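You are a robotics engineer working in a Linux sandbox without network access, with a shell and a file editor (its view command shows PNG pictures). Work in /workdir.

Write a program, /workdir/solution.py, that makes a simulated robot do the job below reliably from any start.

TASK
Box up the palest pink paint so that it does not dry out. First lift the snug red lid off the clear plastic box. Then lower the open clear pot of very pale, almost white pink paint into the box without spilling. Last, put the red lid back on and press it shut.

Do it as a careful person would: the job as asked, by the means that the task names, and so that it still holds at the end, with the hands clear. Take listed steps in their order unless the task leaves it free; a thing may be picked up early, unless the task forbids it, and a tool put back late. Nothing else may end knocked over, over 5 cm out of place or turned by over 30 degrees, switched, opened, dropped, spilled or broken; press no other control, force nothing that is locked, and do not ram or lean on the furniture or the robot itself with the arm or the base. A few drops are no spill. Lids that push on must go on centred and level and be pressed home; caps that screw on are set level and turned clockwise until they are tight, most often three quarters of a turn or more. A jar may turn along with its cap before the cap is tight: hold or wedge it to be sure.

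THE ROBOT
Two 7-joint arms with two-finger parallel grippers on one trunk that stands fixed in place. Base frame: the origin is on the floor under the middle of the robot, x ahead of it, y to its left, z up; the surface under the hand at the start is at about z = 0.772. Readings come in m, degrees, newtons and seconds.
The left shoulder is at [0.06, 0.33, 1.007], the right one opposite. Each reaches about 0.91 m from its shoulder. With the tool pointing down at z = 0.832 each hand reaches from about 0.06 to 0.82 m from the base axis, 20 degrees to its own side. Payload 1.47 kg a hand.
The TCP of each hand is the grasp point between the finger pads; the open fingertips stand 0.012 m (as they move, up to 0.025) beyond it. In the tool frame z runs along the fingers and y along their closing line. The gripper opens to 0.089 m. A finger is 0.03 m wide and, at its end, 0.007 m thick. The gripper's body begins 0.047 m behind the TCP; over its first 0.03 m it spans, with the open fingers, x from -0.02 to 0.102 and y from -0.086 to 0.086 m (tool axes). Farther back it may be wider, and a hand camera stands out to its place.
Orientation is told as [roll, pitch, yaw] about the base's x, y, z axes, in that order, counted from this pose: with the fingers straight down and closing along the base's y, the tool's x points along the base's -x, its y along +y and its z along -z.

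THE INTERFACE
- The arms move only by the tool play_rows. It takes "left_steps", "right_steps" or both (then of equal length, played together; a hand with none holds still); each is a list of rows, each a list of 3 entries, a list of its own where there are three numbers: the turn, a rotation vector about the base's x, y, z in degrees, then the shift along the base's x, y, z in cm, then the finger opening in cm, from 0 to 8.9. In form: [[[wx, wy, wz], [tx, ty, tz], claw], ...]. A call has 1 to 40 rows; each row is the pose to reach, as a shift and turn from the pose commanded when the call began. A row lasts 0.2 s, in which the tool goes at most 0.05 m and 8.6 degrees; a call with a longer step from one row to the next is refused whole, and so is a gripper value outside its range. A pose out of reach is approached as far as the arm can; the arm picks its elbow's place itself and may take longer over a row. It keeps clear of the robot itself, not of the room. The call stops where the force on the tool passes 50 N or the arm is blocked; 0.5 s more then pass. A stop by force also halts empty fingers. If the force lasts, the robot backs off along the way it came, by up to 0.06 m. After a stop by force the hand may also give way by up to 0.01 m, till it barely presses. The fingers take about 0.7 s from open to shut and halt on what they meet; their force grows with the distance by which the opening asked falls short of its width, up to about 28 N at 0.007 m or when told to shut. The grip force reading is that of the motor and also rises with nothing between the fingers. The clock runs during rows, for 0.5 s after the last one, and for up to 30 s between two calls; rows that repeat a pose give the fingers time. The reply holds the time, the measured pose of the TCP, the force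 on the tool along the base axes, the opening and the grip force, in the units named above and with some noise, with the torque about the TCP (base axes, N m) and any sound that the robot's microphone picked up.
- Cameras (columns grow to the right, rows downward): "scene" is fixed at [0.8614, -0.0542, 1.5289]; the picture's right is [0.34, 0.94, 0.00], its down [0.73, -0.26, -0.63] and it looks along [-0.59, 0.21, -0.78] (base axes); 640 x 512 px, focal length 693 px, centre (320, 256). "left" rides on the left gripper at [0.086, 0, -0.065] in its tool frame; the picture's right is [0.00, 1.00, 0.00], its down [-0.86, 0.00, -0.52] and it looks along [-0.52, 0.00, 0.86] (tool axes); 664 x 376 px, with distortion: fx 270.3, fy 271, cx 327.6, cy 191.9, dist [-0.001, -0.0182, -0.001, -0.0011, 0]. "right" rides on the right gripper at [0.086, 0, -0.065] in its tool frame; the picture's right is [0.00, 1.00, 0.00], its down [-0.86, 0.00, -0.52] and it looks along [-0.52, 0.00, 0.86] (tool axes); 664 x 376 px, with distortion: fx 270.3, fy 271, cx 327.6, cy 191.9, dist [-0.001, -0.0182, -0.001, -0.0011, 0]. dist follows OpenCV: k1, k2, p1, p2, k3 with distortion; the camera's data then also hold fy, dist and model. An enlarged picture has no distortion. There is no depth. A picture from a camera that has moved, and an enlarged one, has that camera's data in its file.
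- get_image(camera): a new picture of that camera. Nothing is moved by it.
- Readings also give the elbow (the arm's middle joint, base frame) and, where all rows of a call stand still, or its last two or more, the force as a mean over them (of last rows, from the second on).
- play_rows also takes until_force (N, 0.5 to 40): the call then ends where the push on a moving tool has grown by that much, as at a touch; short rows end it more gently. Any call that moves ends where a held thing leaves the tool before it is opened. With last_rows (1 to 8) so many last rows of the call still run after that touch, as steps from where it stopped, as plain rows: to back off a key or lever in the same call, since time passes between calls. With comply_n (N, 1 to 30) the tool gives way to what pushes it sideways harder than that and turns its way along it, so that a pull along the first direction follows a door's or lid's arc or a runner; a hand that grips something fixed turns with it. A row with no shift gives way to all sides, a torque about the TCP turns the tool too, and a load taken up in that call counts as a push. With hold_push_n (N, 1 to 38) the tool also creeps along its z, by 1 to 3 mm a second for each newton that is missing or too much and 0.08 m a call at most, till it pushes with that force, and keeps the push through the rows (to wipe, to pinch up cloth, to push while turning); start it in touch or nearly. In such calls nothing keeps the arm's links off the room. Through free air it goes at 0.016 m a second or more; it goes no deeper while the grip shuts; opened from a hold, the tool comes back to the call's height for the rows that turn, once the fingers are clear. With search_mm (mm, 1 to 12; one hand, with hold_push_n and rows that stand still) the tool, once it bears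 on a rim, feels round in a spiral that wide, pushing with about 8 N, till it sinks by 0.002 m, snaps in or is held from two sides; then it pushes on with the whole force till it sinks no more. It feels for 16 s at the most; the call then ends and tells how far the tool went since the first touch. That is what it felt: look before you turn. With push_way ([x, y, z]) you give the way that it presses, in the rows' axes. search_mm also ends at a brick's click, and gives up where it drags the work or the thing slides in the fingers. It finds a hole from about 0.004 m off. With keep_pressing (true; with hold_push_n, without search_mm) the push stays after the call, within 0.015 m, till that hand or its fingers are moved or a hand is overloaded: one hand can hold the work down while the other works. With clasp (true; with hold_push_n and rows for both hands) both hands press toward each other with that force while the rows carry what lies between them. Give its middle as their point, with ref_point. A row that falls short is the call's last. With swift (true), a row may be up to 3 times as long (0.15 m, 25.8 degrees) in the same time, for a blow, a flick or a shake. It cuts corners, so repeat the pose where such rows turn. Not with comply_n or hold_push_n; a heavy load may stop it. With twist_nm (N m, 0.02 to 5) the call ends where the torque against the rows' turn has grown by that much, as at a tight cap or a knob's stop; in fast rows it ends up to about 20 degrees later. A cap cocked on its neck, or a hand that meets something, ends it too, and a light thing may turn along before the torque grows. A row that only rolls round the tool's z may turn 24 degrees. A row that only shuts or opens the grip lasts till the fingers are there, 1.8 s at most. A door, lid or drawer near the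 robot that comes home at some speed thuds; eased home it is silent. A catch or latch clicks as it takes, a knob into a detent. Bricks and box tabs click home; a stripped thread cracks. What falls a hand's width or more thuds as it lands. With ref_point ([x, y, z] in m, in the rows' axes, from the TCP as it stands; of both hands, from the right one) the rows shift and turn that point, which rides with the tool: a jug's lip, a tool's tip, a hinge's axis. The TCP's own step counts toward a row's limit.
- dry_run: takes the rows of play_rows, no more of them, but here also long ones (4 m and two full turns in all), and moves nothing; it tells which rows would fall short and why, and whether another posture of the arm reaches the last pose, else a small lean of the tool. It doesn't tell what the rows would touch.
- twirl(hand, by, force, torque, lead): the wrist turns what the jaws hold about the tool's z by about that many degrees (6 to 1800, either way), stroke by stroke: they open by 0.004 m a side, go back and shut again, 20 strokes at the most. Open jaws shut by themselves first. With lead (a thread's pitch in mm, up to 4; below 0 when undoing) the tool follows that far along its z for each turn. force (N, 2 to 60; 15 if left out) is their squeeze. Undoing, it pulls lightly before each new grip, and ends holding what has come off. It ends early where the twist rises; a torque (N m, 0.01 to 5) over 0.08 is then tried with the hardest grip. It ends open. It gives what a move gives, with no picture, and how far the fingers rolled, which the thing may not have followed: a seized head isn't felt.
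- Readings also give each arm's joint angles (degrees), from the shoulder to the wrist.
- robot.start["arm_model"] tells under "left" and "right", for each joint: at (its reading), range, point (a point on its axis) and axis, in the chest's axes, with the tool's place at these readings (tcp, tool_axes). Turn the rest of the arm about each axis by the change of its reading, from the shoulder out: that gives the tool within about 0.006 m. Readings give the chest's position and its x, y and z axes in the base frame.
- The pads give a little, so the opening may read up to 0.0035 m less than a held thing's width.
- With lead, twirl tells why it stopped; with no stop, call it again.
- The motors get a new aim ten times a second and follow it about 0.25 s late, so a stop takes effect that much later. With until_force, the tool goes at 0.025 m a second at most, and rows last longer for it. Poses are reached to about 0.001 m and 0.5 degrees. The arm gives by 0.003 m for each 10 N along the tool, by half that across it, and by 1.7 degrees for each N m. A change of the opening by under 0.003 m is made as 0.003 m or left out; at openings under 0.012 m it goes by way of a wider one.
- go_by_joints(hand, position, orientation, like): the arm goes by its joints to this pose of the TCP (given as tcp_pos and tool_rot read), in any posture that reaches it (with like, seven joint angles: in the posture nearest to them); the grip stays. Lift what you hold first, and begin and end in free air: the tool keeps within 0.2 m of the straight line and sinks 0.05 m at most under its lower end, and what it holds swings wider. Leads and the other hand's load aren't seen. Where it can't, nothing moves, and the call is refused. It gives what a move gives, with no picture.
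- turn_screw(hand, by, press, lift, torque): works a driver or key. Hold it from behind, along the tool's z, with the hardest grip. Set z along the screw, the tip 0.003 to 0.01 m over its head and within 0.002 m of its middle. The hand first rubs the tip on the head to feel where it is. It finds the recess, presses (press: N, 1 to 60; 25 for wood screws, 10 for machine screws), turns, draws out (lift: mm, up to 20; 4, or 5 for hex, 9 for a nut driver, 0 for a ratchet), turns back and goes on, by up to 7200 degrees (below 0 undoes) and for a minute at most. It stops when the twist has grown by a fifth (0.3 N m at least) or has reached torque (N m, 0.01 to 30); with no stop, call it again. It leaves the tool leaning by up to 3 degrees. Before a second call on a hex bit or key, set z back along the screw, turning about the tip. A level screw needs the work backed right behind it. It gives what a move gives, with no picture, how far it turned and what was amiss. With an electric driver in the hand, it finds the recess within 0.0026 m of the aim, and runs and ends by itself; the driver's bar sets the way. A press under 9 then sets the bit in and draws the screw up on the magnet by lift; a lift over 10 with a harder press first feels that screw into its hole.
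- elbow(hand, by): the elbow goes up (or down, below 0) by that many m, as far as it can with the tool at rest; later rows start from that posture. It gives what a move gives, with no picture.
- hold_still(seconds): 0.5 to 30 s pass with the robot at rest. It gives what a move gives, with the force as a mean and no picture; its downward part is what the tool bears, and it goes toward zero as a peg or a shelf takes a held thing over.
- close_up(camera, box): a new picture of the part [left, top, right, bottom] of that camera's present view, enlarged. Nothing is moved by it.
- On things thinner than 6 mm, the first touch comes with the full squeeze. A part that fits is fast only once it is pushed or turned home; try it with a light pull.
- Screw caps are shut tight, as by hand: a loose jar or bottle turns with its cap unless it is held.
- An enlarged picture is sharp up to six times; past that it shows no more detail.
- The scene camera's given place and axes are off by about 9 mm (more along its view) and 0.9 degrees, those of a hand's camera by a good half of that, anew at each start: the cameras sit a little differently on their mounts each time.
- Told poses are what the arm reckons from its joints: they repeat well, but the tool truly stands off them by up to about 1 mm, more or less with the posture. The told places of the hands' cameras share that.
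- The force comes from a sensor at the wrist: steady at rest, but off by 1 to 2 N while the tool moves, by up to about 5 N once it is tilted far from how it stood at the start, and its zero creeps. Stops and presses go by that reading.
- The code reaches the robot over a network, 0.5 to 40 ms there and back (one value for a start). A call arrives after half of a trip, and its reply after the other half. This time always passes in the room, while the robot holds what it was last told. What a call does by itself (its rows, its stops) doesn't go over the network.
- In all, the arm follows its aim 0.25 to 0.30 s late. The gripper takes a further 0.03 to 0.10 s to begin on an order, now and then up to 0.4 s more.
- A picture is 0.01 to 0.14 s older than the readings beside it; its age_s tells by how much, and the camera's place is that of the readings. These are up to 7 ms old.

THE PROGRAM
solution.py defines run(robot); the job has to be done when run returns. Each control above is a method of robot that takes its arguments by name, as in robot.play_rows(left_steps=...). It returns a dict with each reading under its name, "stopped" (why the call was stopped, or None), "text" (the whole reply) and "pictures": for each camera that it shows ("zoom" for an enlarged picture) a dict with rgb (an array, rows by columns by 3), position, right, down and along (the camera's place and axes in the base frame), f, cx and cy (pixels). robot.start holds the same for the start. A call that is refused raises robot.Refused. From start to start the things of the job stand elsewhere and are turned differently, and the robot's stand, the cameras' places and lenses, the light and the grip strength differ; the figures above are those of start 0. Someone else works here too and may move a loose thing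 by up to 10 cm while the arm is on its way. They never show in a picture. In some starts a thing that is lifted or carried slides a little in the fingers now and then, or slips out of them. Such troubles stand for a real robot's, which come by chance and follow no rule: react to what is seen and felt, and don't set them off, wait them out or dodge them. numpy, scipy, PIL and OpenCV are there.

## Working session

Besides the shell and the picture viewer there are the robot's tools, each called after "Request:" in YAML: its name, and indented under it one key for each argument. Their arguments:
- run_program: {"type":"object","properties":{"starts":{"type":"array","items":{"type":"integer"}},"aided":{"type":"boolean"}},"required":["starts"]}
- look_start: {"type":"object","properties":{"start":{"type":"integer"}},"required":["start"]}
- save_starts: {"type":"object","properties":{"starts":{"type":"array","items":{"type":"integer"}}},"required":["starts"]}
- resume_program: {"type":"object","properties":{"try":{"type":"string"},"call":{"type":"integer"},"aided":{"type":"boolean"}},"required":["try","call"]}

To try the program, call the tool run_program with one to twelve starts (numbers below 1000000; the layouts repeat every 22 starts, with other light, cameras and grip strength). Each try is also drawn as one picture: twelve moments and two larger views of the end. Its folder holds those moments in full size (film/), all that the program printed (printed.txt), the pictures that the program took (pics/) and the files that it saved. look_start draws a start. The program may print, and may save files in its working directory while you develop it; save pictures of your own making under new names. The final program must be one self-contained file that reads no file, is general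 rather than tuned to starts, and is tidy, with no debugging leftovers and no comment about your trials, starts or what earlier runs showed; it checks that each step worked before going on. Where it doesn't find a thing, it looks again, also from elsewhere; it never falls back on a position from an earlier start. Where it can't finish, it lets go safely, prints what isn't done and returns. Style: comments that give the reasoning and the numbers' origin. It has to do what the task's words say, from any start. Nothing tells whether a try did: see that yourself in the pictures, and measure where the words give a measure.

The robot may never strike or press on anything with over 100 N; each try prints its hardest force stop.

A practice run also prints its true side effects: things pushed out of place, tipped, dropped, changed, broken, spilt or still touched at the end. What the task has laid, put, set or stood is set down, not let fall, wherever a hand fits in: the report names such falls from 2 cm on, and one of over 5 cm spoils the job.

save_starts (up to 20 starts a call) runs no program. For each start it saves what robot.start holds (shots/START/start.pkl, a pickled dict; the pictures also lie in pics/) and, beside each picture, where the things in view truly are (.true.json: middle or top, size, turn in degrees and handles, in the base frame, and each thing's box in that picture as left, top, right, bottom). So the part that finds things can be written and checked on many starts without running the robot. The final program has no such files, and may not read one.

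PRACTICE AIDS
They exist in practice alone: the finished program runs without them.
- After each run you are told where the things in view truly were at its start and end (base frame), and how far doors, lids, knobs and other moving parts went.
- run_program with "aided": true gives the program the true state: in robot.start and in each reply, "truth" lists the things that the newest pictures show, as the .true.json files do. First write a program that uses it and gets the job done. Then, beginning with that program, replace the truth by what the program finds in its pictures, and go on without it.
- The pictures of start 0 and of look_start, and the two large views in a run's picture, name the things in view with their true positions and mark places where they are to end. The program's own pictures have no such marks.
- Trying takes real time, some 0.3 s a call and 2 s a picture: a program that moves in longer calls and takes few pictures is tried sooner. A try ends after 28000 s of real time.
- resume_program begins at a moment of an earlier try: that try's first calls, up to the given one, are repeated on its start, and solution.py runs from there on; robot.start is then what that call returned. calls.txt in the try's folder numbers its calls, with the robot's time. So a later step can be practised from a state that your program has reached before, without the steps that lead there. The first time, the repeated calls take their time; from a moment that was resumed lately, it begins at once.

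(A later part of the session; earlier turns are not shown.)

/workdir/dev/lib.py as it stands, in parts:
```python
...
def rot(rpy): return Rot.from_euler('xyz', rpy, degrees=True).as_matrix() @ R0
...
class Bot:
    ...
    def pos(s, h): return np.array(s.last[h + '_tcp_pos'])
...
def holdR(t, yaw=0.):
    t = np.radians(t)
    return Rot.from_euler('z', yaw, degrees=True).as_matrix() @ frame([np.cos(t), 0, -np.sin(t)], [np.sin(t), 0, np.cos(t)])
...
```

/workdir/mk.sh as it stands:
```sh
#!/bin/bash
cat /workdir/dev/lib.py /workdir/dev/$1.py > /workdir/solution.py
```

```bash
cd /workdir && cat dev/e12.py; echo ------; cat shots/4/pics/000_scene.true.json | head -80; ls shots/4/pics
```

```text
def Rz(a): return Rot.from_euler('z', a, degrees=True).as_matrix()
def run(robot):
    b = Bot(robot)
    A, B = 'left', 'right'
    b.claw = {A: 8.2, B: 2.2}
    b.cmd[B] = (b.pos(B), rot([0, 0, 180]))
    N = ('lid', 'odds box')
    for k, (dx, dy, dyaw) in enumerate([(0.003, 0, 0), (0, 0.003, 0), (0, -0.003, 0), (0.003, 0.003, 0), (-0.0025, -0.003, 0), (0, 0, 2.5), (0.002, -0.002, -2)]):
        L = thing(b.last['truth'], 'lid'); c = np.array(L['centre']); yaw = L['yaw']
        X = thing(b.last['truth'], 'odds box'); cb = np.array(X['centre'])
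        R = Rz(yaw) @ Rot.from_euler('y', -3.3 if c[2] < 0.8 else 0, degrees=True).as_matrix() @ rot([0, 0, 180])
        p = c + Rz(yaw) @ [0, -0.043, 0.005] - R[:, 2] * 0.025
        b.move(B, p + [0, 0, 0.014], R, claw=2.2, hold=2, tag='.')
        b.move(B, p - [0, 0, 0.005], step=0.001, until_force=2, tag='.')
        b.move(B, claw=0, hold=2, tag='.')
        r = b.move(B, [p[0], p[1], 0.885], step=0.01, tag='.')
        if r['stopped']: print('LOST', r['stopped'], tr(b, N)); continue
        yb = X['yaw'] + dyaw
        q = np.array([cb[0] + dx, cb[1] + dy, 0]) + Rz(yb) @ [0, -0.0428, 0]
        b.move(B, q + [0, 0, 0.885], rot([0, 0, 180 + yb]), step=0.02, tag='.')
        b.move(B, q + [0, 0, 0.8715], step=0.003, hold=1, tag='.')
        print('CASE', dx, dy, dyaw, tr(b, N))
        b.move(B, claw=2.2, hold=2, tag='.')
        b.by(B, [0, 0, 0.012], tag='.'); print('  released', tr(b, N))
        m = np.array([cb[0], cb[1], 0])
        b.move(B, m + [0, 0, 0.882], rot([0, 0, 180 + X['yaw']]), claw=0, hold=3, tag='.')
        b.move(B, m + [0, 0, 0.855], step=0.001, until_force=2, tag='.')
        print('  touch', b.pos(B), tr(b, N))
        for rad in (0.4, 0.7):
            if b.pos(B)[2] < 0.8628: break
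            rows = []
            for i in range(1, 31):
                a = i * 2 * np.pi / 12; rr = rad * min(1, i / 6, (30 - i) / 6)
                rows.append([[0, 0, 0], [rr * np.cos(a), rr * np.sin(a), 0], 0])
            r = b.note(robot.play_rows(right_steps=rows, hold_push_n=3)); b.sync(B)
            print('  wiggle', rad, b.pos(B), b.F(B), r['stopped'], tr(b, N))
        b.by(B, [0, 0, 0.015], tag='.')
------
{"time_s": 0.0, "things": [{"name": "odds box", "centre": [0.58, 0.0, 0.802], "size": [0.162, 0.09, 0.061], "yaw": 0.0, "tilt": 0, "foot_top_z": [0.772, 0.833], "box": [199, 361, 323, 402]}, {"name": "pot of pale pink paint", "centre": [0.67, 0.111, 0.799], "size": [0.068, 0.068, 0.054], "yaw": 0.0, "tilt": 0, "foot_top_z": [0.772, 0.826], "box": [157, 415, 228, 496]}, {"name": "lid", "centre": [0.58, 0.0, 0.831], "size": [0.17, 0.098, 0.017], "yaw": 0.0, "tilt": 0, "foot_top_z": [0.823, 0.84], "box": [177, 292, 334, 389]}, {"name": "finished canvas", "centre": [0.62, 0.43, 0.756], "size": [0.15, 0.15, 0.017], "yaw": -99.0, "tilt": 0, "foot_top_z": [0.748, 0.765]}]}000_left.json
000_left.png
000_left.true.json
000_right.json
000_right.png
000_right.true.json
000_scene.json
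000_scene.png
000_scene.true.json
```

```bash
cd /workdir && cat tile.py; python3 tile.py /tmp/a.png 3 shots/{0,1,2,3,5,6}/pics/000_scene.png; python3 tile.py /tmp/b.png 2 shots/{0,1,2}/pics/000_left.png shots/{0,1,2}/pics/000_right.png; for d in runs/*; do echo $d $(ls $d/pics | grep -c png); done
```

```text
import sys,cv2,numpy as np
# tile.py out ncols files...
out,n=sys.argv[1],int(sys.argv[2]); ims=[cv2.imread(f) for f in sys.argv[3:]]
H=max(i.shape[0] for i in ims);W=max(i.shape[1] for i in ims)
T=[]
for f,i in zip(sys.argv[3:],ims):
    t=np.zeros((H,W,3),np.uint8);t[:i.shape[0],:i.shape[1]]=i;cv2.putText(t,f.split('/')[-1],(4,14),0,.5,(0,255,255),1);T.append(t)
while len(T)%n:T.append(np.zeros((H,W,3),np.uint8))
cv2.imwrite(out,np.vstack([np.hstack(T[k:k+n]) for k in range(0,len(T),n)]))
runs/003_start4 16
runs/004_start4 4
runs/005_start4 22
runs/006_start4 17
runs/007_start4 6
runs/008_start4 25
runs/009_start4 1
runs/010_start4 4
runs/011_start4 2
runs/012_start4 8
runs/013_start4 17
runs/014_start4 0ls: cannot access 'runs/014_start4/pics': No such file or directory
```

View /tmp/a.png

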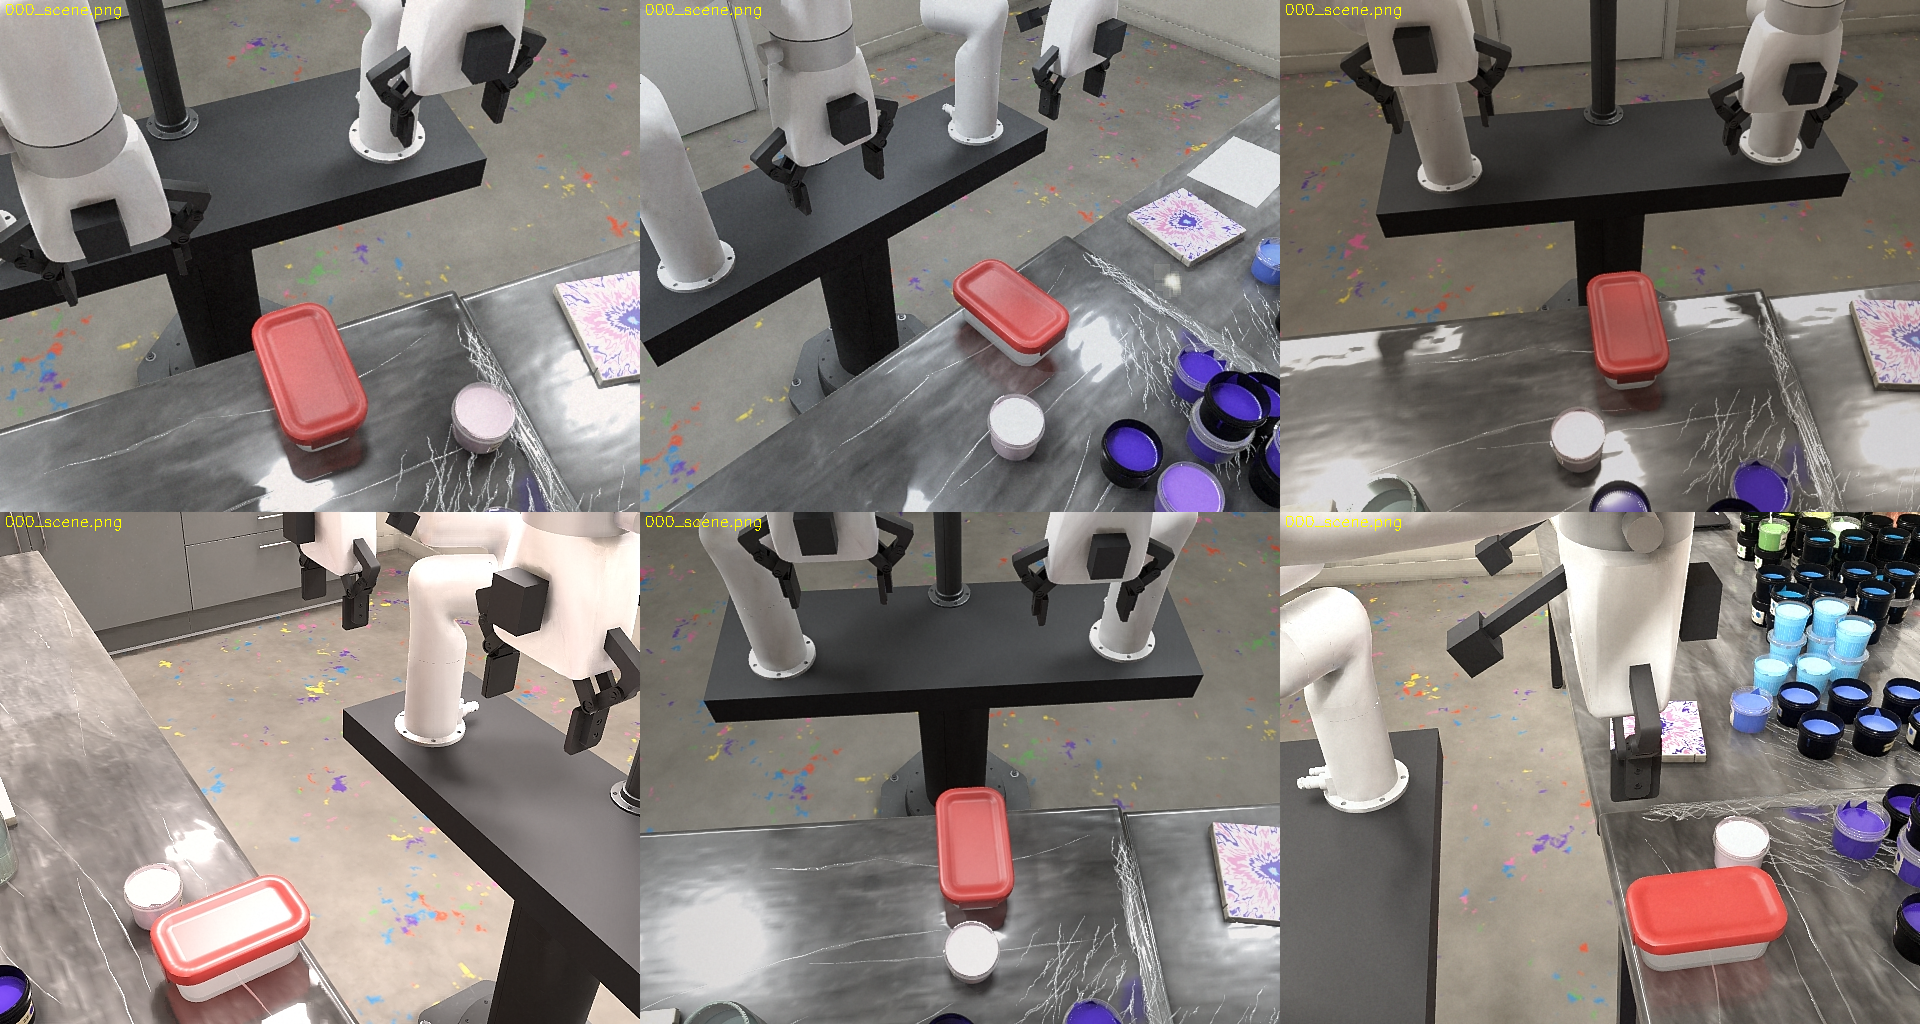

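View /tmp/b.png

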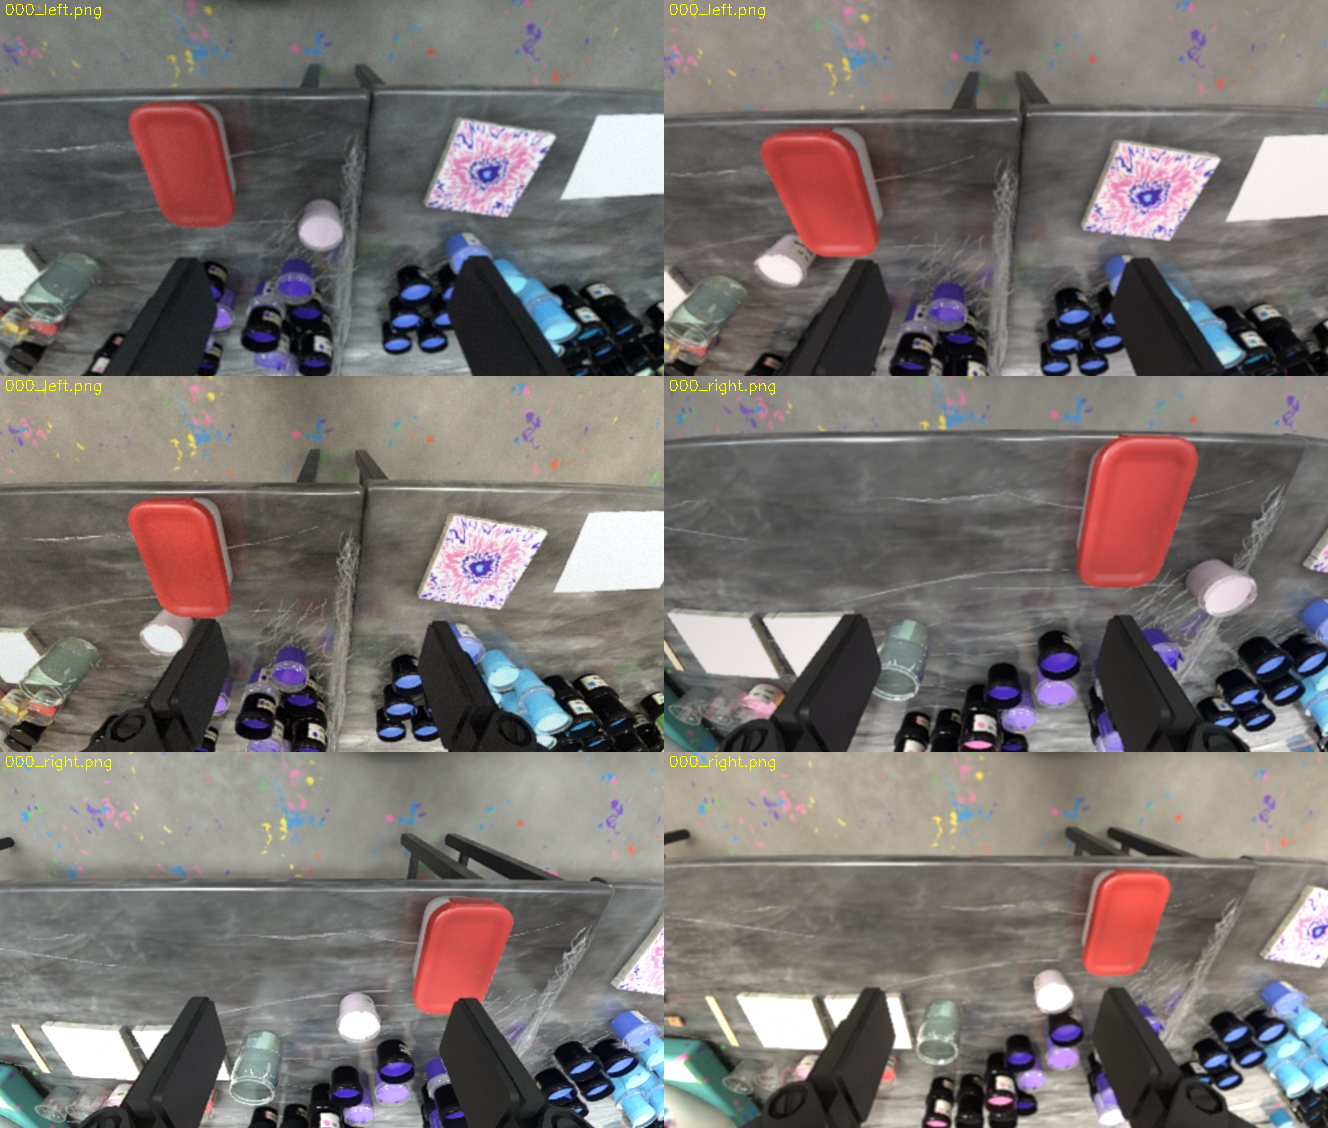

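```bash
cd /workdir && python3 -c "
import pickle,numpy as np,json
s=pickle.load(open('shots/4/start.pkl','rb'))
print(s.keys())
print(json.dumps(s['arm_model'])[:2500])
for i in range(22):
    s=pickle.load(open(f'shots/{i}/start.pkl','rb'))
    th={}
    for c in ('scene','left','right'):
        for t in json.load(open(f'shots/{i}/pics/000_{c}.true.json'))['things']: th[t['name']]=t
    c=th['odds box']['centre'] if 'odds box' in th else th['lid']['centre']; p=th['pot of pale pink paint']['centre']
    dl=np.hypot(p[0]-.06,p[1]-.33); dr=np.hypot(p[0]-.06,p[1]+.33)
    print(i,c[:2],p[:2],np.round(np.array(p[:2])-c[:2],3),round(dl,3),round(dr,3),s['left_joint angles'],s['right_joint angles'])
"; grep -i -A3 dry runs/00[345]*/printed.txt | head -30; grep -l dry_run dev/*
```

```text
dict_keys(['stopped', 'text', 'time_s', 'left_tcp_pos', 'left_tool_rot', 'left_ft_force', 'left_wrist_torque', 'left_gripper_width', 'left_grasp_force', 'left_joint angles', 'left_elbow', 'right_tcp_pos', 'right_tool_rot', 'right_ft_force', 'right_wrist_torque', 'right_gripper_width', 'right_grasp_force', 'right_joint angles', 'right_elbow', 'chest position', 'chest axes', 'pictures', 'arm_model'])
{"left": {"at": [83.55, -39.86, -46.79, 120.31, -27.92, 89.46, -135.42], "range": [[-175.0, 175.0], [-116.0, 118.0], [-175.0, 175.0], [-3.0, 181.0], [-175.0, 175.0], [-95.0, 178.0], [-175.0, 175.0]], "point": [[0.06, 0.33, 0.0], [0.06, 0.33, 0.0], [0.0389, 0.5166, 0.2249], [0.08, 0.4935, 0.248], [0.3499, 0.2786, 0.3136], [0.3499, 0.2786, 0.3136], [0.4042, 0.2253, 0.2166]], "axis": [[0.0, 0.0, -1.0], [0.9937, 0.1123, 0.0], [0.072, -0.6368, -0.7676], [0.6175, 0.6328, -0.4671], [-0.7125, 0.7016, 0.0085], [0.7016, 0.7125, 0.0012], [-0.0015, -0.0002, 1.0]], "slides": [false, false, false, false, false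, false, false], "tcp": [0.4044, 0.2253, 0.0668], "tool_axes": [[-1.0, -0.0004, -0.0015], [-0.0004, 1.0, 0.0002], [0.0015, 0.0002, -1.0]]}, "right": {"at": [54.43, -19.78, -16.32, 112.66, -5.46, 86.41, -140.61], "range": [[-175.0, 175.0], [-116.0, 118.0], [-175.0, 175.0], [-3.0, 181.0], [-175.0, 175.0], [-95.0, 178.0], [-175.0, 175.0]], "point": [[0.06, -0.33, 0.0], [0.06, -0.33, 0.0], [0.0023, -0.4107, 0.2757], [0.0419, -0.3807, 0.2928], [0.3146, -0.1665, 0.3483], [0.3146, -0.1665, 0.3483], [0.3733, -0.1183, 0.2513]], "axis": [[0.0, 0.0, 1.0], [-0.8134, 0.5817, 0.0], [-0.1969, -0.2753, 0.941], [-0.6269, 0.7733, 0.0951], [0.7715, 0.6331, -0.0627], [-0.6344, 0.773, 0.0001], [-0.0002, 0.0, -1.0]], "slides": [false, false, false, false, false, false, false], "tcp": [0.3733, -0.1183, 0.1015], "tool_axes": [[-1.0, 0.0002, 0.0002], [0.0002, 1.0, 0.0], [-0.0002, 0.0, -1.0]]}}
0 [0.48, 0.05] [0.59, 0.218] [0.11  0.168] 0.542 0.762 [77.7, -36.9, -43.4, 119.3, -24.4, 89.4, -139.0] [29.3, -5.1, 0.9, 108.9, 0.1, 76.3, -149.8]
1 [0.53, -0.05] [0.661, -0.171] [ 0.131 -0.121] 0.782 0.622 [63.3, -14.7, -33.7, 116.8, -8.3, 75.6, -147.4] [78.0, -35.5, -45.0, 122.4, -24.4, 84.9, -138.8]
2 [0.53, -0.05] [0.679, -0.132] [ 0.149 -0.082] 0.772 0.65 [71.3, -13.2, -39.6, 112.1, -8.5, 78.3, -145.8] [91.3, -41.2, -51.3, 109.0, -31.3, 98.3, -136.9]
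3 [0.58, 0.0] [0.635, -0.114] [ 0.055 -0.114] 0.726 0.614 [66.3, -29.7, -25.8, 113.4, -12.6, 93.7, -137.3] [63.7, -30.8, -25.0, 120.0, -12.5, 88.4, -137.7]
4 [0.58, 0.0] [0.67, 0.111] [0.09  0.111] 0.648 0.753 [83.6, -39.9, -46.8, 120.3, -27.9, 89.5, -135.4] [54.4, -19.8, -16.3, 112.7, -5.5, 86.4, -140.6]
5 [0.53, 0.0] [0.67, -0.013] [ 0.14  -0.013] 0.7 0.687 [63.5, -24.8, -24.3, 118.7, -10.0, 84.2, -137.8] [57.7, -23.0, -19.4, 111.5, -7.4, 90.3, -140.3]
6 [0.48, -0.05] [0.558, 0.06] [0.078 0.11 ] 0.566 0.633 [36.3, -15.4, 0.0, 109.9, 0.0, 85.6, -143.8] [57.5, -22.9, -19.3, 107.7, -7.4, 93.9, -140.9]
7 [0.48, 0.0] [0.573, 0.203] [0.093 0.203] 0.528 0.74 [84.7, -35.1, -48.6, 119.3, -25.6, 85.9, -136.2] [54.1, -20.3, -16.3, 115.1, -5.6, 84.5, -140.7]
8 [0.48, 0.0] [0.573, 0.15] [0.093 0.15 ] 0.544 0.703 [63.7, -32.2, -24.3, 115.1, -12.7, 94.6, -138.3] [57.5, -19.6, -18.6, 105.5, -6.2, 93.1, -140.5]
9 [0.48, 0.0] [0.521, 0.14] [0.041 0.14 ] 0.499 0.658 [70.3, -26.8, -29.0, 116.7, -12.6, 87.1, -135.4] [47.5, -15.4, -9.7, 104.2, -2.6, 91.1, -141.9]
10 [0.48, 0.0] [0.584, 0.161] [0.104 0.161] 0.551 0.718 [63.5, -28.9, -23.9, 111.8, -11.4, 94.9, -138.7] [58.3, -21.5, -19.8, 116.3, -7.2, 84.0, -139.4]
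11 [0.48, 0.0] [0.517, 0.15] [0.037 0.15 ] 0.491 0.663 [78.2, -33.9, -44.8, 120.5, -23.3, 85.4, -139.3] [54.0, -19.8, -16.3, 119.4, -5.4, 79.5, -140.3]
12 [0.58, 0.0] [0.713, 0.162] [0.133 0.162] 0.674 0.818 [47.6, -22.8, -12.2, 111.3, -4.7, 91.0, -143.7] [61.9, -23.8, -22.5, 112.5, -8.8, 89.5, -138.9]
13 [0.53, -0.05] [0.561, 0.062] [0.031 0.112] 0.568 0.636 [38.2, -19.0, -14.6, 117.3, -4.8, 81.1, -154.9] [65.3, -28.4, -25.2, 113.7, -11.6, 92.2, -137.7]
14 [0.53, 0.05] [0.635, -0.057] [ 0.105 -0.107] 0.693 0.637 [75.4, -28.7, -47.1, 117.1, -20.8, 83.9, -145.5] [57.6, -10.3, -27.4, 113.1, -4.9, 76.2, -148.4]
15 [0.48, 0.0] [0.507, 0.123] [0.027 0.123] 0.493 0.636 [67.9, -38.1, -27.1, 119.6, -16.4, 95.2, -135.6] [57.7, -23.8, -20.0, 118.5, -7.9, 84.2, -139.8]
16 [0.53, -0.05] [0.669, 0.058] [0.139 0.108] 0.667 0.722 [61.4, -27.1, -23.1, 120.0, -10.3, 85.4, -138.7] [63.0, -34.7, -24.9, 122.2, -13.9, 89.9, -137.8]
17 [0.53, -0.05] [0.651, 0.071] [0.121 0.121] 0.645 0.714 [40.3, -19.1, -5.1, 112.9, -1.7, 86.2, -144.4] [65.5, -33.9, -25.2, 114.2, -13.8, 96.9, -137.6]
18 [0.48, 0.0] [0.59, 0.168] [0.11  0.168] 0.554 0.727 [63.6, -36.0, -24.8, 120.1, -14.4, 93.1, -137.7] [59.1, -24.9, -21.1, 118.8, -8.7, 84.6, -139.4]
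19 [0.53, 0.0] [0.648, 0.149] [0.118 0.149] 0.615 0.758 [85.3, -36.2, -47.3, 115.9, -25.8, 90.5, -136.2] [48.0, -16.3, -10.0, 114.5, -2.8, 81.7, -141.2]
20 [0.58, 0.05] [0.723, -0.071] [ 0.143 -0.121] 0.775 0.712 [37.2, -22.1, -15.2, 119.9, -5.8, 81.5, -156.1] [59.0, -26.8, -21.6, 121.3, -9.6, 84.1, -139.5]
21 [0.53, -0.05] [0.596, 0.081] [0.066 0.131] 0.591 0.675 [70.1, -26.4, -28.5, 114.5, -12.2, 89.1, -135.8] [82.9, -27.6, -48.2, 116.6, -20.3, 83.0, -139.3]
```

```bash
cd /workdir && cat dev/e2.py dev/e3.py | head -120; grep -h 'q \[' runs/*/printed.txt | head
```

```text
def run(robot):
    b = Bot(robot)
    c = np.array([0.58, 0.0, 0.0])
    b.move('left', [0.40, 0.33, 1.1])
    h = 'right'
    def touch(x, y, z0, z1, tag):
        b.move(h, [x, y, z0], tag='.')
        b.move(h, [x, y, z1], step=0.002, until_force=2.5, tag='TOUCH ' + tag)
        b.move(h, [x, y, z0], tag='.')
    b.move(h, [0.58, -0.15, 0.9], claw=8.9)
    touch(0.58, -0.15, 0.805, 0.77, 'table open')
    b.move(h, claw=4.0, hold=4)
    touch(0.58, -0.15, 0.81, 0.77, 'table 4')
    b.move(h, claw=2.0, hold=4)
    touch(0.58, -0.15, 0.81, 0.77, 'table 2')
    b.move(h, claw=0, hold=4)
    touch(0.58, -0.15, 0.81, 0.77, 'table shut')
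    b.move(h, [0.58, -0.15, 0.88])
    for y in (0, -0.015, -0.022, -0.027, -0.032, -0.04, -0.048, -0.053):
        touch(0.58, y, 0.875, 0.84, 'lid y %.3f' % y)
    b.move(h, [0.58, -0.075, 0.875])
    b.move(h, [0.58, -0.075, 0.85])
    b.move(h, [0.58, -0.04, 0.85], step=0.002, until_force=2.5, tag='SIDE')
    b.move(h, [0.58, -0.075, 0.85])
    b.move(h, [0.58, -0.075, 0.9])
    print(b.pic('scene').keys())
def run(robot):
    b = Bot(robot)
    c = np.array(thing(b.truth, 'lid')['centre']); c[2] = 0
    A, B = 'left', 'right'
    b.move(B, [0.45, -0.3, 1.05], rot([0, 0, -90]))
    b.move(B, c + [0, -0.25, 1.0], rot([0, 0, -179]))
    b.move(A, [0.42, 0.2, 1.05], rot([0, 0, 90]))
    b.move(A, c + [-0.1, 0.05, 1.0], rot([0, 0, 179]))
    RA = holdR(20)
    b.move(A, c + [-0.12, 0, 0.9], RA)
    print(b.last[A + '_joint angles'], b.last[A + '_elbow'])
    b.pic(A)
    b.move(A, c + [-0.11, 0, 0.818], RA)
    print(b.last[A + '_joint angles'], b.last[A + '_elbow'])
    b.pic(A); tell(b)
    b.move(A, c + [-0.058, 0, 0.799], RA, step=0.01, until_force=4)
    b.pic(A); tell(b)
    b.move(A, claw=0, hold=3)
    b.pic(A); tell(b)
    RB = rot([0, 0, 180])
    b.move(B, c + [0, -0.043, 0.90], RB, claw=2.6)
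    b.pic(B)
    b.move(B, c + [0, -0.043, 0.87], RB)
    b.move(B, c + [0, -0.043, 0.85], RB, step=0.002, until_force=2.5)
    b.by(B, [0, 0, 0.0005])
    b.move(B, claw=0, hold=2)
    b.pic(B); b.pic(A); tell(b)
    for i in range(12):
        b.by(B, [0, 0, 0.002], hold=2); b.show('  A', A)
        if i % 2: tell(b)
    b.pic(B); b.pic(A)
```

```bash
cd /workdir && cat > dev/e13.py <<'EOF'
def Rz(a): return Rot.from_euler('z', a, degrees=True).as_matrix()
POT = 'pot of pale pink paint'
class T:
    def __init__(s, b):
        s.b = b; s.k = {}; s.log = []; s.up(b.r.start, 'start')
    def up(s, rep, tag):
        for t in rep.get('truth') or []:
            n = t['name']
            if n in ('lid', 'odds box', POT):
                o = s.k.get(n)
                if o is not None and (np.linalg.norm(np.array(o['centre']) - t['centre']) > 0.0015 or abs(o['yaw'] - t['yaw']) > 1 or abs(o['tilt'] - t['tilt']) > 1):
                    print('   *', tag, n[:4], t['centre'], t['yaw'], t['tilt'])
                s.k[n] = t
    def look(s, h, tag):
        rep = s.b.r.get_image(camera=h); s.up(rep, tag)
        s.log.append(dict(tag=tag, cam=h, pic=rep['pictures'][h], truth=rep.get('truth'), known=dict(s.k), rd={k: v for k, v in s.b.last.items() if k not in ('pictures', 'truth')}))
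    def c(s, n): return np.array(s.k[n]['centre'][:2] + [0.])
    def yaw(s, n): return s.k[n]['yaw']
def run(robot):
    b = Bot(robot); t = T(b)
    mv = b.move
    def move(h, p=None, R=None, tag='.', **kw):
        r = mv(h, p, R, tag=tag, **kw); t.up(r, tag)
        if p is not None and not r['stopped']:
            e = np.linalg.norm(b.pos(h) - p)
            if e > 0.003: print('   SHORT', tag, h, round(e, 4))
        if r['stopped'] and tag.startswith('.'): print('   STOP', tag, h, r['stopped'][:60], b.pos(h))
        return r
    try: job(b, t, move)
    finally: pickle.dump(t.log, open('log.pkl', 'wb'))
def job(b, t, move):
    c = t.c('lid'); p = t.c(POT)
    s = 1 if np.hypot(p[0] - .06, p[1] - .33) < np.hypot(p[0] - .06, p[1] + .33) else -1
    P, L = ('left', 'right')[::s]
    print('P', P, c, p)
    Z = np.array([0, 0, 1.])
    move(L, [0.42, c[1] - s * 0.32, 1.08], tag='.Lside')
    for a in (0, 90, 179):
        move(P, t.c('lid') + Z * 1.0, rot([0, 0, s * a]), tag='.Pcal%d' % a); t.look(P, 'Pcal%d' % a)
    def hold(name):
        for k in range(3):
            c = t.c(name); ya = t.yaw(name); W = Rz(ya); RA = holdR(20, ya)
            if k == 0: move(P, c + W @ [-0.12, 0, 0.92], RA, claw=8.9, tag='.prehold')
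            else: move(P, c + W @ [-0.12, 0, 0.92], RA, tag='.prehold')
            t.look(P, 'prehold_hi')
            if np.linalg.norm(t.c(name) - c) > 0.003: continue
            move(P, c + W @ [-0.112, 0, 0.817], RA, tag='.prehold2', until_force=8); t.look(P, 'prehold')
            if np.linalg.norm(t.c(name) - c) < 0.003: break
        move(P, c + W @ [-0.062, 0, 0.799], RA, step=0.01, until_force=4, tag='.in')
        move(P, claw=0, hold=2, tag='hold'); t.look(P, 'held')
        print('   q', b.last[P + '_joint angles'], b.last[P + '_elbow'])
        return c, W, RA
    c, W, RA = hold('lid')
    ya = t.yaw('lid'); c = t.c('lid'); W = Rz(ya)
    for a in (0, 90, 179):
        move(L, c + Z * 1.01 + [0.02, -s * 0.043, 0], rot([0, 0, -s * a]), tag='.Lcal%d' % a); t.look(L, 'Lcal%d' % a)
    RB = rot([0, 0, 180 + ya]); q = c + W @ [0, -s * 0.043, 0]
    move(L, q + Z * 0.92, RB, claw=2.4, tag='.Lhover'); t.look(L, 'Lhover')
    move(L, q + Z * 0.872, tag='.Ldown')
    move(L, q + Z * 0.85, step=0.002, until_force=2.5, tag='touch')
    move(L, claw=0, hold=2, tag='pinch'); t.look(L, 'pinched'); t.look(P, 'pinchedP')
    z0 = b.pos(L)[2]
    move(L, q + Z * (z0 + 0.026), step=0.002, tag='pull'); t.look(L, 'pulled'); t.look(P, 'pulledP')
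    side = c + [0.0, -s * 0.20, 0]
    move(L, side + Z * (z0 + 0.026), step=0.02, tag='.side')
    move(L, side + Z * 0.84, step=0.02, tag='side'); t.look(L, 'side'); t.look(P, 'openP')
    move(P, claw=8.9, hold=2, tag='.open')
    move(P, c + W @ [-0.112, 0, 0.817], step=0.02, tag='.out')
    move(P, c + W @ [-0.12, 0, 0.92], tag='.up')
    move(P, c + [-0.04, s * 0.05, 1.0], rot([0, 0, s * 179]), tag='.vert'); t.look(P, 'box179')
    # pot
    for k in range(3):
        p = t.c(POT); d = p - t.c('odds box')
        ga = 90 if abs(d[1]) > 0.09 and d[0] < 0.13 else 179
        if k == 0: move(P, p + [-0.03, 0, 0.98], rot([0, 0, s * 90]), tag='.potlook'); t.look(P, 'pot90')
        move(P, p + Z * 0.93, rot([0, 0, s * ga]), tag='.pothover'); t.look(P, 'pothover')
        if np.linalg.norm(t.c(POT) - p) > 0.003: continue
        move(P, p + Z * 0.865, tag='.potlow'); t.look(P, 'potlow')
        if np.linalg.norm(t.c(POT) - p) < 0.003: break
    move(P, p + Z * 0.805, step=0.01, until_force=4, tag='.potdown')
    move(P, claw=0, hold=2, tag='potgrip')
    move(P, p + Z * 0.88, step=0.01, tag='potlift'); t.look(P, 'potlift')
    c = t.c('odds box'); ya = t.yaw('odds box')
    move(P, c + Z * 0.88, rot([0, 0, s * 90 + ya]), step=0.01, dstep=4, tag='potover'); t.look(P, 'potover')
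    c = t.c('odds box'); ya = t.yaw('odds box')
    move(P, c + Z * 0.88, rot([0, 0, s * 90 + ya]), step=0.01, dstep=4)
    move(P, c + Z * 0.80, step=0.004, until_force=3, tag='potin')
    move(P, claw=8.2, hold=2, tag='.rel')
    move(P, c + Z * 0.87, step=0.02, tag='.potup')
    move(P, c + Z * 0.98, tag='.potup'); t.look(P, 'filled90')
    move(P, c + [-0.04, 0, 1.0], rot([0, 0, s * 179]), tag='.vert'); t.look(P, 'filled179')
    c, W, RA = hold('odds box')
    t.look(L, 'side2')
    move(L, side + Z * (z0 + 0.026), step=0.02, tag='.lift')
    c = t.c('odds box'); ya = t.yaw('odds box'); RB = rot([0, 0, 180 + ya]); q = c + Rz(ya) @ [0, -s * 0.043, 0]
    move(L, q + Z * (z0 + 0.026), RB, step=0.02, tag='back'); t.look(P, 'hoverP'); t.look(L, 'hoverL')
    for k in range(2):
        d = t.c('odds box') - t.c('lid'); q = q + d
        move(L, q + Z * (z0 + (0.016, 0.009)[k]), step=0.003, tag='.'); t.look(P, 'lowP')
    move(L, claw=2.2, hold=2, tag='.rel')
    move(L, q + Z * 0.885, tag='.'); t.look(P, 'released')
    move(L, c + Z * 0.875, claw=0, hold=3, tag='.')
    move(L, c + Z * 0.855, step=0.001, until_force=2.5, tag='centre')
    move(L, c + Z * 0.845, step=0.001, until_force=30, tag='press')
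    move(L, c + Z * 0.9, tag='.'); t.look(P, 'pressed')
    move(L, c + [0, -s * 0.25, 1.0], tag='.')
    move(P, claw=8.9, hold=2, tag='.open')
    move(P, c + W @ [-0.112, 0, 0.817], step=0.02, tag='.out')
    move(P, c + W @ [-0.12, 0, 0.95], tag='.up'); t.look(P, 'end')
EOF
./mk.sh e13
```

```text
(no output)
```

Request:
run_program:
  starts: [0,1,20]
  aided: true

```text
start 0: the program ran to its end; ended at 116 s after 88 calls; force stops 0; side effects: none; picture: runs/015_start0/film.png
truly, at the start (base frame, m): odds box middle [0.48, 0.05, 0.802], turned 0.0 degrees; pot of pale pink paint middle [0.59, 0.218, 0.799], turned 125.0 degrees; lid middle [0.48, 0.05, 0.831], turned 0.0 degrees; rinse jar middle [0.71, -0.245, 0.822], turned -90.0 degrees; pot of violet paint middle [0.727, 0.005, 0.799], turned -143.0 degrees; finished canvas middle [0.52, 0.48, 0.756], turned -99.0 degrees; pot of violet paint middle [0.721, 0.169, 0.799], turned -139.0 degrees; pot of violet paint middle [0.808, -0.083, 0.799], turned 28.0 degrees; pot of violet paint middle [0.781, 0.112, 0.855], turned -121.0 degrees; pot of purple paint middle [0.803, 0.008, 0.799], turned -141.0 degrees
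truly, at the end (base frame, m): odds box middle [0.481, 0.049, 0.802], turned 0.0 degrees; pot of pale pink paint middle [0.481, 0.049, 0.803], turned 125.0 degrees; lid middle [0.481, 0.049, 0.831], turned 0.0 degrees; rinse jar middle [0.71, -0.245, 0.822], turned -90.0 degrees; pot of violet paint middle [0.727, 0.005, 0.799], turned -143.0 degrees; canvas middle [0.735, -0.4, 0.78], turned -88.0 degrees; pot of violet paint middle [0.808, -0.083, 0.799], turned 28.0 degrees; pot of violet paint middle [0.721, 0.169, 0.799], turned -139.0 degrees; pot of pink paint middle [0.871, -0.127, 0.855], turned -134.0 degrees; pot lid middle [0.87, -0.127, 0.822], turned 28.0 degrees; pot of purple paint middle [0.803, 0.008, 0.799], turned -141.0 degrees; pot of violet paint middle [0.781, 0.112, 0.855], turned -121.0 degrees; pot lid middle [0.781, 0.111, 0.822], turned -125.0 degrees; pot of pink paint middle [0.87, -0.127, 0.799], turned 28.0 degrees
496, 0.7985] [0.2, 70.0, -179.8] F [-0.6, -0.3, 0.8] T [0.01, 0.09, 0.05] w 0.0889 0.0   []
hold left t 90.3 [0.4187, 0.0495, 0.7987] [0.1, 70.0, -179.9] F [-0.8, -0.5, 0.9] T [0.04, 0.09, 0.06] w 0.0784 27.8   []
   q [159.1, 113.3, -56.7, 142.8, 106.3, 22.5, 25.3] [-0.1648, 0.1969, 0.8637]
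.lift right t 91.4 [0.4802, -0.1505, 0.8873] [0.0, -0.1, -179.9] F [0.2, 0.6, -0.3] T [-0.1, 0.03, 0.0] w 0.0119 27.9   []
   * .lift lid [0.481, -0.108, 0.856] 0.0 3
back right t 93.6 [0.4808, 0.0069, 0.887] [0.0, -0.1, -179.9] F [0.4, 0.3, -0.2] T [-0.05, 0.05, 0.0] w 0.0119 27.7   []
   * back lid [0.482, 0.049, 0.856] 0.0 3
. right t 95.0 [0.4804, 0.0075, 0.877] [0.0, -0.1, -179.9] F [0.4, 0.4, -0.4] T [-0.08, 0.08, 0.02] w 0.0119 28.0   []
   * . lid [0.481, 0.05, 0.846] 0.0 3
. right t 96.1 [0.4813, 0.0073, 0.8724] [-0.1, -0.6, -179.8] F [0.3, -0.8, 4.1] T [-0.06, 0.33, 0.07] w 0.0119 28.0   []
   * . lid [0.482, 0.05, 0.843] 0.0 2
.rel right t 97.9 [0.4811, 0.0074, 0.8723] [-0.1, -0.7, -179.7] F [0.2, 0.5, 0.0] T [-0.08, 0.04, 0.01] w 0.022 0.1   []
   * .rel lid [0.481, 0.05, 0.833] 0.0 0
. right t 98.8 [0.4799, 0.0076, 0.8851] [0.1, -0.2, 179.8] F [0.5, 0.4, -0.2] T [-0.05, 0.08, 0.01] w 0.022 0.1   []
. right t 100.4 [0.4814, 0.0498, 0.8746] [0.1, -0.2, 179.8] F [0.5, 0.4, -0.1] T [-0.05, 0.07, 0.0] w 0.0 21.7   []
centre right t 104.1 [0.4816, 0.0496, 0.8615] [0.1, -0.2, 179.8] F [0.3, 0.6, 0.7] T [-0.07, 0.06, 0.0] w 0.0 21.5 STOP stopped in row 16 (right hand): the force on the tool changed by as much as was asked; the commanded pose now lies on the row's line, as far along as the tool got []
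press right t 108.1 [0.4824, 0.0503, 0.8597] [-0.1, 0.0, 179.8] F [-7.2, -7.5, 24.2] T [-0.27, 0.24, 0.08] w 0.0 22.1   ['heard: snap']
   * press lid [0.482, 0.051, 0.831] 0.0 0
   SHORT press right 0.0148
. right t 109.0 [0.481, 0.0499, 0.8996] [0.0, -0.2, 179.8] F [0.2, 0.6, -0.2] T [-0.08, 0.02, -0.01] w 0.0 22.1   []
   * . odds [0.481, 0.049, 0.802] 0.0 0
   * . lid [0.481, 0.049, 0.831] 0.0 0
. right t 111.8 [0.481, -0.1993, 0.9997] [0.0, 0.0, 179.8] F [0.3, 0.6, -0.2] T [-0.09, 0.04, 0.0] w 0.0 22.1   []
.open left t 113.2 [0.4188, 0.0493, 0.7988] [0.1, 70.0, -179.9] F [-0.7, -0.4, 0.6] T [0.01, 0.08, 0.08] w 0.0886 0.1   []
.out left t 114.3 [0.3692, 0.05, 0.8172] [0.0, 70.0, 180.0] F [-0.6, -0.2, 0.8] T [0.01, 0.1, 0.05] w 0.0886 0.0   []
.up left t 115.8 [0.3613, 0.0498, 0.9496] [0.1, 69.9, -179.9] F [-0.6, -0.5, 0.5] T [0.02, 0.06, 0.09] w 0.0886 0.0   []

start 1: the program ran to its end; ended at 112 s after 88 calls; force stops 0; side effects: none; picture: runs/015_start1/film.png
truly, at the start (base frame, m): odds box middle [0.53, -0.05, 0.802], turned 0.0 degrees; pot of pale pink paint middle [0.661, -0.171, 0.799], turned -147.0 degrees; lid middle [0.53, -0.05, 0.831], turned 0.0 degrees; finished canvas middle [0.57, 0.38, 0.756], turned -99.0 degrees; pot of violet paint middle [0.771, 0.069, 0.799], turned -139.0 degrees; rinse jar middle [0.76, -0.345, 0.822], turned -90.0 degrees
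truly, at the end (base frame, m): odds box middle [0.605, -0.065, 0.802], turned 29.0 degrees; pot of pale pink paint middle [0.607, -0.065, 0.863], turned -117.0 degrees; lid middle [0.605, -0.065, 0.831], turned 29.0 degrees; finished canvas middle [0.57, 0.38, 0.756], turned -99.0 degrees; pot of violet paint middle [0.771, 0.069, 0.799], turned -139.0 degrees; pot of violet paint middle [0.777, -0.095, 0.799], turned -143.0 degrees; pot of cobalt paint middle [0.731, 0.386, 0.775], turned -131.0 degrees; pot of cobalt paint middle [0.817, 0.301, 0.775], turned -141.0 degrees; pot of violet paint middle [0.831, 0.012, 0.855], turned -121.0 degrees; pot of violet paint middle [0.848, 0.086, 0.799], turned -137.0 degrees; rinse jar middle [0.76, -0.345, 0.822], turned -90.0 degrees; pot lid middle [0.831, 0.011, 0.822], turned -125.0 degrees; pot of cobalt paint middle [0.813, 0.387, 0.775], turned -109.0 degrees; pot of violet paint middle [0.831, 0.011, 0.799], turned -125.0 degrees; pot of violet paint middle [0.922, 0.103, 0.855], turned -146.0 degrees; pot of purple paint middle [0.853, -0.092, 0.799], turned -141.0 degrees
2, 0.1, -138.8] F [0.0, 0.0, 0.0] T [-0.01, 0.01, 0.0] w 0.0 22.2   []
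. left t 94.7 [0.5574, -0.0113, 0.8735] [0.1, 0.1, -138.8] F [-1.8, 0.8, 4.8] T [-0.08, -0.05, -0.02] w 0.0 22.4   []
   SHORT . left 0.0032
.rel left t 96.7 [0.5573, -0.0095, 0.876] [0.4, 0.2, -138.8] F [-4.3, 4.8, 4.6] T [-0.17, -0.16, -0.04] w 0.0207 0.0   []
   * .rel odds [0.589, -0.048, 0.802] 40.0 0
   * .rel pot  [0.595, -0.053, 0.864] -103.0 2
   * .rel lid [0.589, -0.048, 0.832] 40.0 0
. left t 97.4 [0.5561, -0.011, 0.8856] [-0.2, 0.1, -138.9] F [-1.2, 1.0, 0.2] T [0.05, 0.0, 0.0] w 0.0218 0.0   []
   * . odds [0.586, -0.044, 0.802] 41.0 0
   * . pot  [0.594, -0.053, 0.868] -102.0 11
   * . lid [0.586, -0.044, 0.831] 41.0 0
. left t 99.0 [0.5855, -0.0356, 0.8792] [-0.6, 0.3, -138.5] F [-10.0, 13.9, 8.9] T [0.03, 0.13, -0.01] w 0.0 22.4   []
   * . odds [0.601, -0.061, 0.806] 31.0 7
   * . pot  [0.611, -0.072, 0.866] -115.0 7
   * . lid [0.602, -0.064, 0.835] 31.0 7
   SHORT . left 0.0085
centre left t 99.9 [0.5856, -0.0354, 0.8796] [-0.6, 0.3, -138.4] F [-1.7, 2.2, 1.6] T [-0.03, -0.01, 0.0] w 0.0 22.7 STOP stopped in row 2 (left hand): the force on the tool changed by as much as was asked; the commanded pose now lies on the row's line, as far along as the tool got []
press left t 105.5 [0.5891, -0.0403, 0.8776] [1.9, 0.7, -138.5] F [-2.3, 1.6, 2.9] T [-0.05, -0.07, -0.03] w 0.0 23.3 STOP stopped in row 25 (left hand): the force on the tool changed by as much as was asked; the commanded pose now lies on the row's line, as far along as the tool got []
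   * press odds [0.605, -0.067, 0.806] 29.0 7
   * press pot  [0.615, -0.078, 0.866] -117.0 7
   * press lid [0.607, -0.07, 0.835] 29.0 7
. left t 106.4 [0.5851, -0.0421, 0.899] [1.6, 0.8, -138.5] F [-0.1, 0.1, -0.2] T [-0.02, -0.02, 0.0] w 0.0 22.8   []
. left t 108.4 [0.5848, 0.2077, 0.9989] [1.7, 0.6, -138.6] F [-0.5, -0.1, -0.2] T [-0.01, -0.06, 0.01] w 0.0 22.5   []
.open right t 109.7 [0.5493, -0.1015, 0.7974] [-1.6, 70.0, -145.2] F [-1.4, 1.3, -0.5] T [-0.01, -0.11, -0.25] w 0.0887 0.1   []
   * .open odds [0.605, -0.065, 0.802] 29.0 0
   * .open pot  [0.607, -0.065, 0.863] -117.0 0
   * .open lid [0.605, -0.065, 0.831] 29.0 0
.out right t 110.9 [0.5096, -0.1345, 0.8157] [-1.5, 69.9, -145.2] F [-1.2, 1.1, -0.4] T [0.0, -0.1, -0.22] w 0.0887 0.1   []
   SHORT .out right 0.0202
.up right t 112.4 [0.5037, -0.1398, 0.9488] [-1.6, 70.0, -145.2] F [-1.6, 1.6, -0.5] T [0.0, -0.12, -0.3] w 0.0887 0.0   []
   SHORT .up right 0.0203

start 20: the program ran to its end; ended at 129 s after 91 calls; force stops 0; side effects: none; picture: runs/015_start20/film.png
truly, at the start (base frame, m): odds box middle [0.58, 0.05, 0.802], turned 0.0 degrees; pot of pale pink paint middle [0.723, -0.071, 0.799], turned -159.0 degrees; lid middle [0.58, 0.05, 0.831], turned 0.0 degrees
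truly, at the end (base frame, m): odds box middle [0.675, 0.08, 0.802], turned 4.0 degrees; pot of pale pink paint middle [0.73, -0.073, 0.799], turned -160.0 degrees; pot of violet paint middle [0.821, 0.169, 0.799], turned -139.0 degrees; lid middle [0.595, 0.195, 0.785], turned -1.0 degrees; pot of violet paint middle [0.881, 0.112, 0.855], turned -121.0 degrees; pot lid middle [0.881, 0.111, 0.822], turned -125.0 degrees; pot of violet paint middle [0.881, 0.111, 0.799], turned -125.0 degrees; pot of violet paint middle [0.827, 0.005, 0.799], turned -143.0 degrees; pot of violet paint middle [0.898, 0.186, 0.799], turned -137.0 degrees; pot of violet paint middle [0.962, 0.119, 0.855], turned -122.0 degrees; pot of purple paint middle [0.903, 0.008, 0.799], turned -141.0 degrees; pot of violet paint middle [0.972, 0.203, 0.855], turned -146.0 degrees; pot lid middle [0.972, 0.203, 0.822], turned -154.0 degrees; pot of violet paint middle [0.908, -0.083, 0.799], turned 28.0 degrees; pot of cobalt paint middle [0.867, 0.401, 0.775], turned -141.0 degrees; pot of purple paint middle [0.985, -0.051, 0.799], turned -140.0 degrees
manded pose now lies on the row's line, as far along as the tool got []
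   * .in lid [0.582, 0.209, 0.809] 1.0 1
   STOP .in right stopped in row 8 (right hand): the force on the tool changed [0.5704 0.0822 0.7962]
hold right t 92.9 [0.57, 0.0815, 0.7982] [0.7, 69.8, 179.7] F [-0.7, 0.0, -1.1] T [-0.03, -0.2, 0.0] w 0.0 20.9   []
   * hold odds [0.675, 0.08, 0.802] 4.0 0
   q [105.2, 78.8, -72.3, 109.0, -53.5, 0.1, 138.0] [0.0319, -0.037, 1.048]
.lift left t 94.0 [0.5809, 0.2515, 0.8878] [-0.3, 0.2, -179.7] F [0.3, 0.3, -0.5] T [-0.03, 0.04, 0.0] w 0.012 27.9   []
   * .lift lid [0.582, 0.209, 0.854] 0.0 4
back left t 95.3 [0.6127, 0.2083, 0.8883] [-0.4, 0.1, -178.2] F [-0.1, 0.4, -0.2] T [-0.05, -0.03, 0.0] w 0.0 22.6 STOP stopped in row 3 (left hand): the held thing left the tool; the commanded pose is now the measured one []
   * back lid [0.595, 0.195, 0.785] -1.0 3
. left t 110.4 [0.7187, 0.0509, 0.8797] [-0.1, 0.5, -178.2] F [0.2, 0.3, 0.1] T [-0.04, 0.03, 0.0] w 0.0 22.0   []
   SHORT . left 0.0544
. left t 112.3 [0.7173, 0.0478, 0.8778] [-0.2, 0.5, -178.2] F [-0.2, 0.4, 0.1] T [-0.06, -0.03, -0.01] w 0.0 22.6   []
   SHORT . left 0.1929
.rel left t 113.6 [0.7173, 0.0478, 0.8779] [-0.2, 0.5, -178.2] F [0.2, 0.3, 0.0] T [-0.04, 0.01, -0.01] w 0.0221 0.1   []
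. left t 114.5 [0.7159, 0.0487, 0.8927] [-0.1, 0.7, -178.3] F [0.1, 0.3, 0.3] T [-0.05, 0.01, 0.0] w 0.0221 0.0   []
   SHORT . left 0.1945
. left t 115.5 [0.703, 0.0662, 0.892] [-0.2, 0.4, -178.5] F [0.1, -0.3, 0.8] T [0.0, 0.03, -0.01] w 0.0 22.3   []
   SHORT . left 0.0355
centre left t 120.4 [0.7044, 0.0652, 0.872] [-0.4, 0.0, -178.4] F [0.2, 0.3, 0.0] T [-0.04, 0.02, 0.0] w 0.0 22.4   []
   SHORT centre left 0.037
press left t 122.3 [0.7054, 0.0646, 0.8667] [-0.4, 0.0, -178.5] F [0.2, 0.2, 0.0] T [-0.03, 0.03, 0.0] w 0.0 23.1   []
   SHORT press left 0.0404
. left t 123.4 [0.7048, 0.0655, 0.9212] [-0.4, 0.0, -178.5] F [0.3, 0.4, 0.4] T [-0.06, 0.05, 0.0] w 0.0 21.8   []
   SHORT . left 0.0393
. left t 124.7 [0.707, 0.1361, 0.951] [-0.7, -0.5, -178.3] F [0.2, 0.3, -0.1] T [-0.03, 0.02, 0.0] w 0.0 22.3   []
   SHORT . left 0.2025
.open right t 126.5 [0.5701, 0.0809, 0.7981] [0.7, 69.8, 179.7] F [-0.8, 0.1, -1.0] T [-0.03, -0.2, -0.01] w 0.0888 0.0   []
.out right t 127.4 [0.5623, 0.0807, 0.8187] [0.9, 69.8, 179.8] F [-1.0, 0.0, -1.0] T [-0.02, -0.21, 0.0] w 0.0888 0.1   []
.up right t 128.7 [0.554, 0.0803, 0.9508] [0.8, 69.6, 179.9] F [-0.9, 0.0, -1.1] T [-0.02, -0.22, 0.01] w 0.0888 0.1   []
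```

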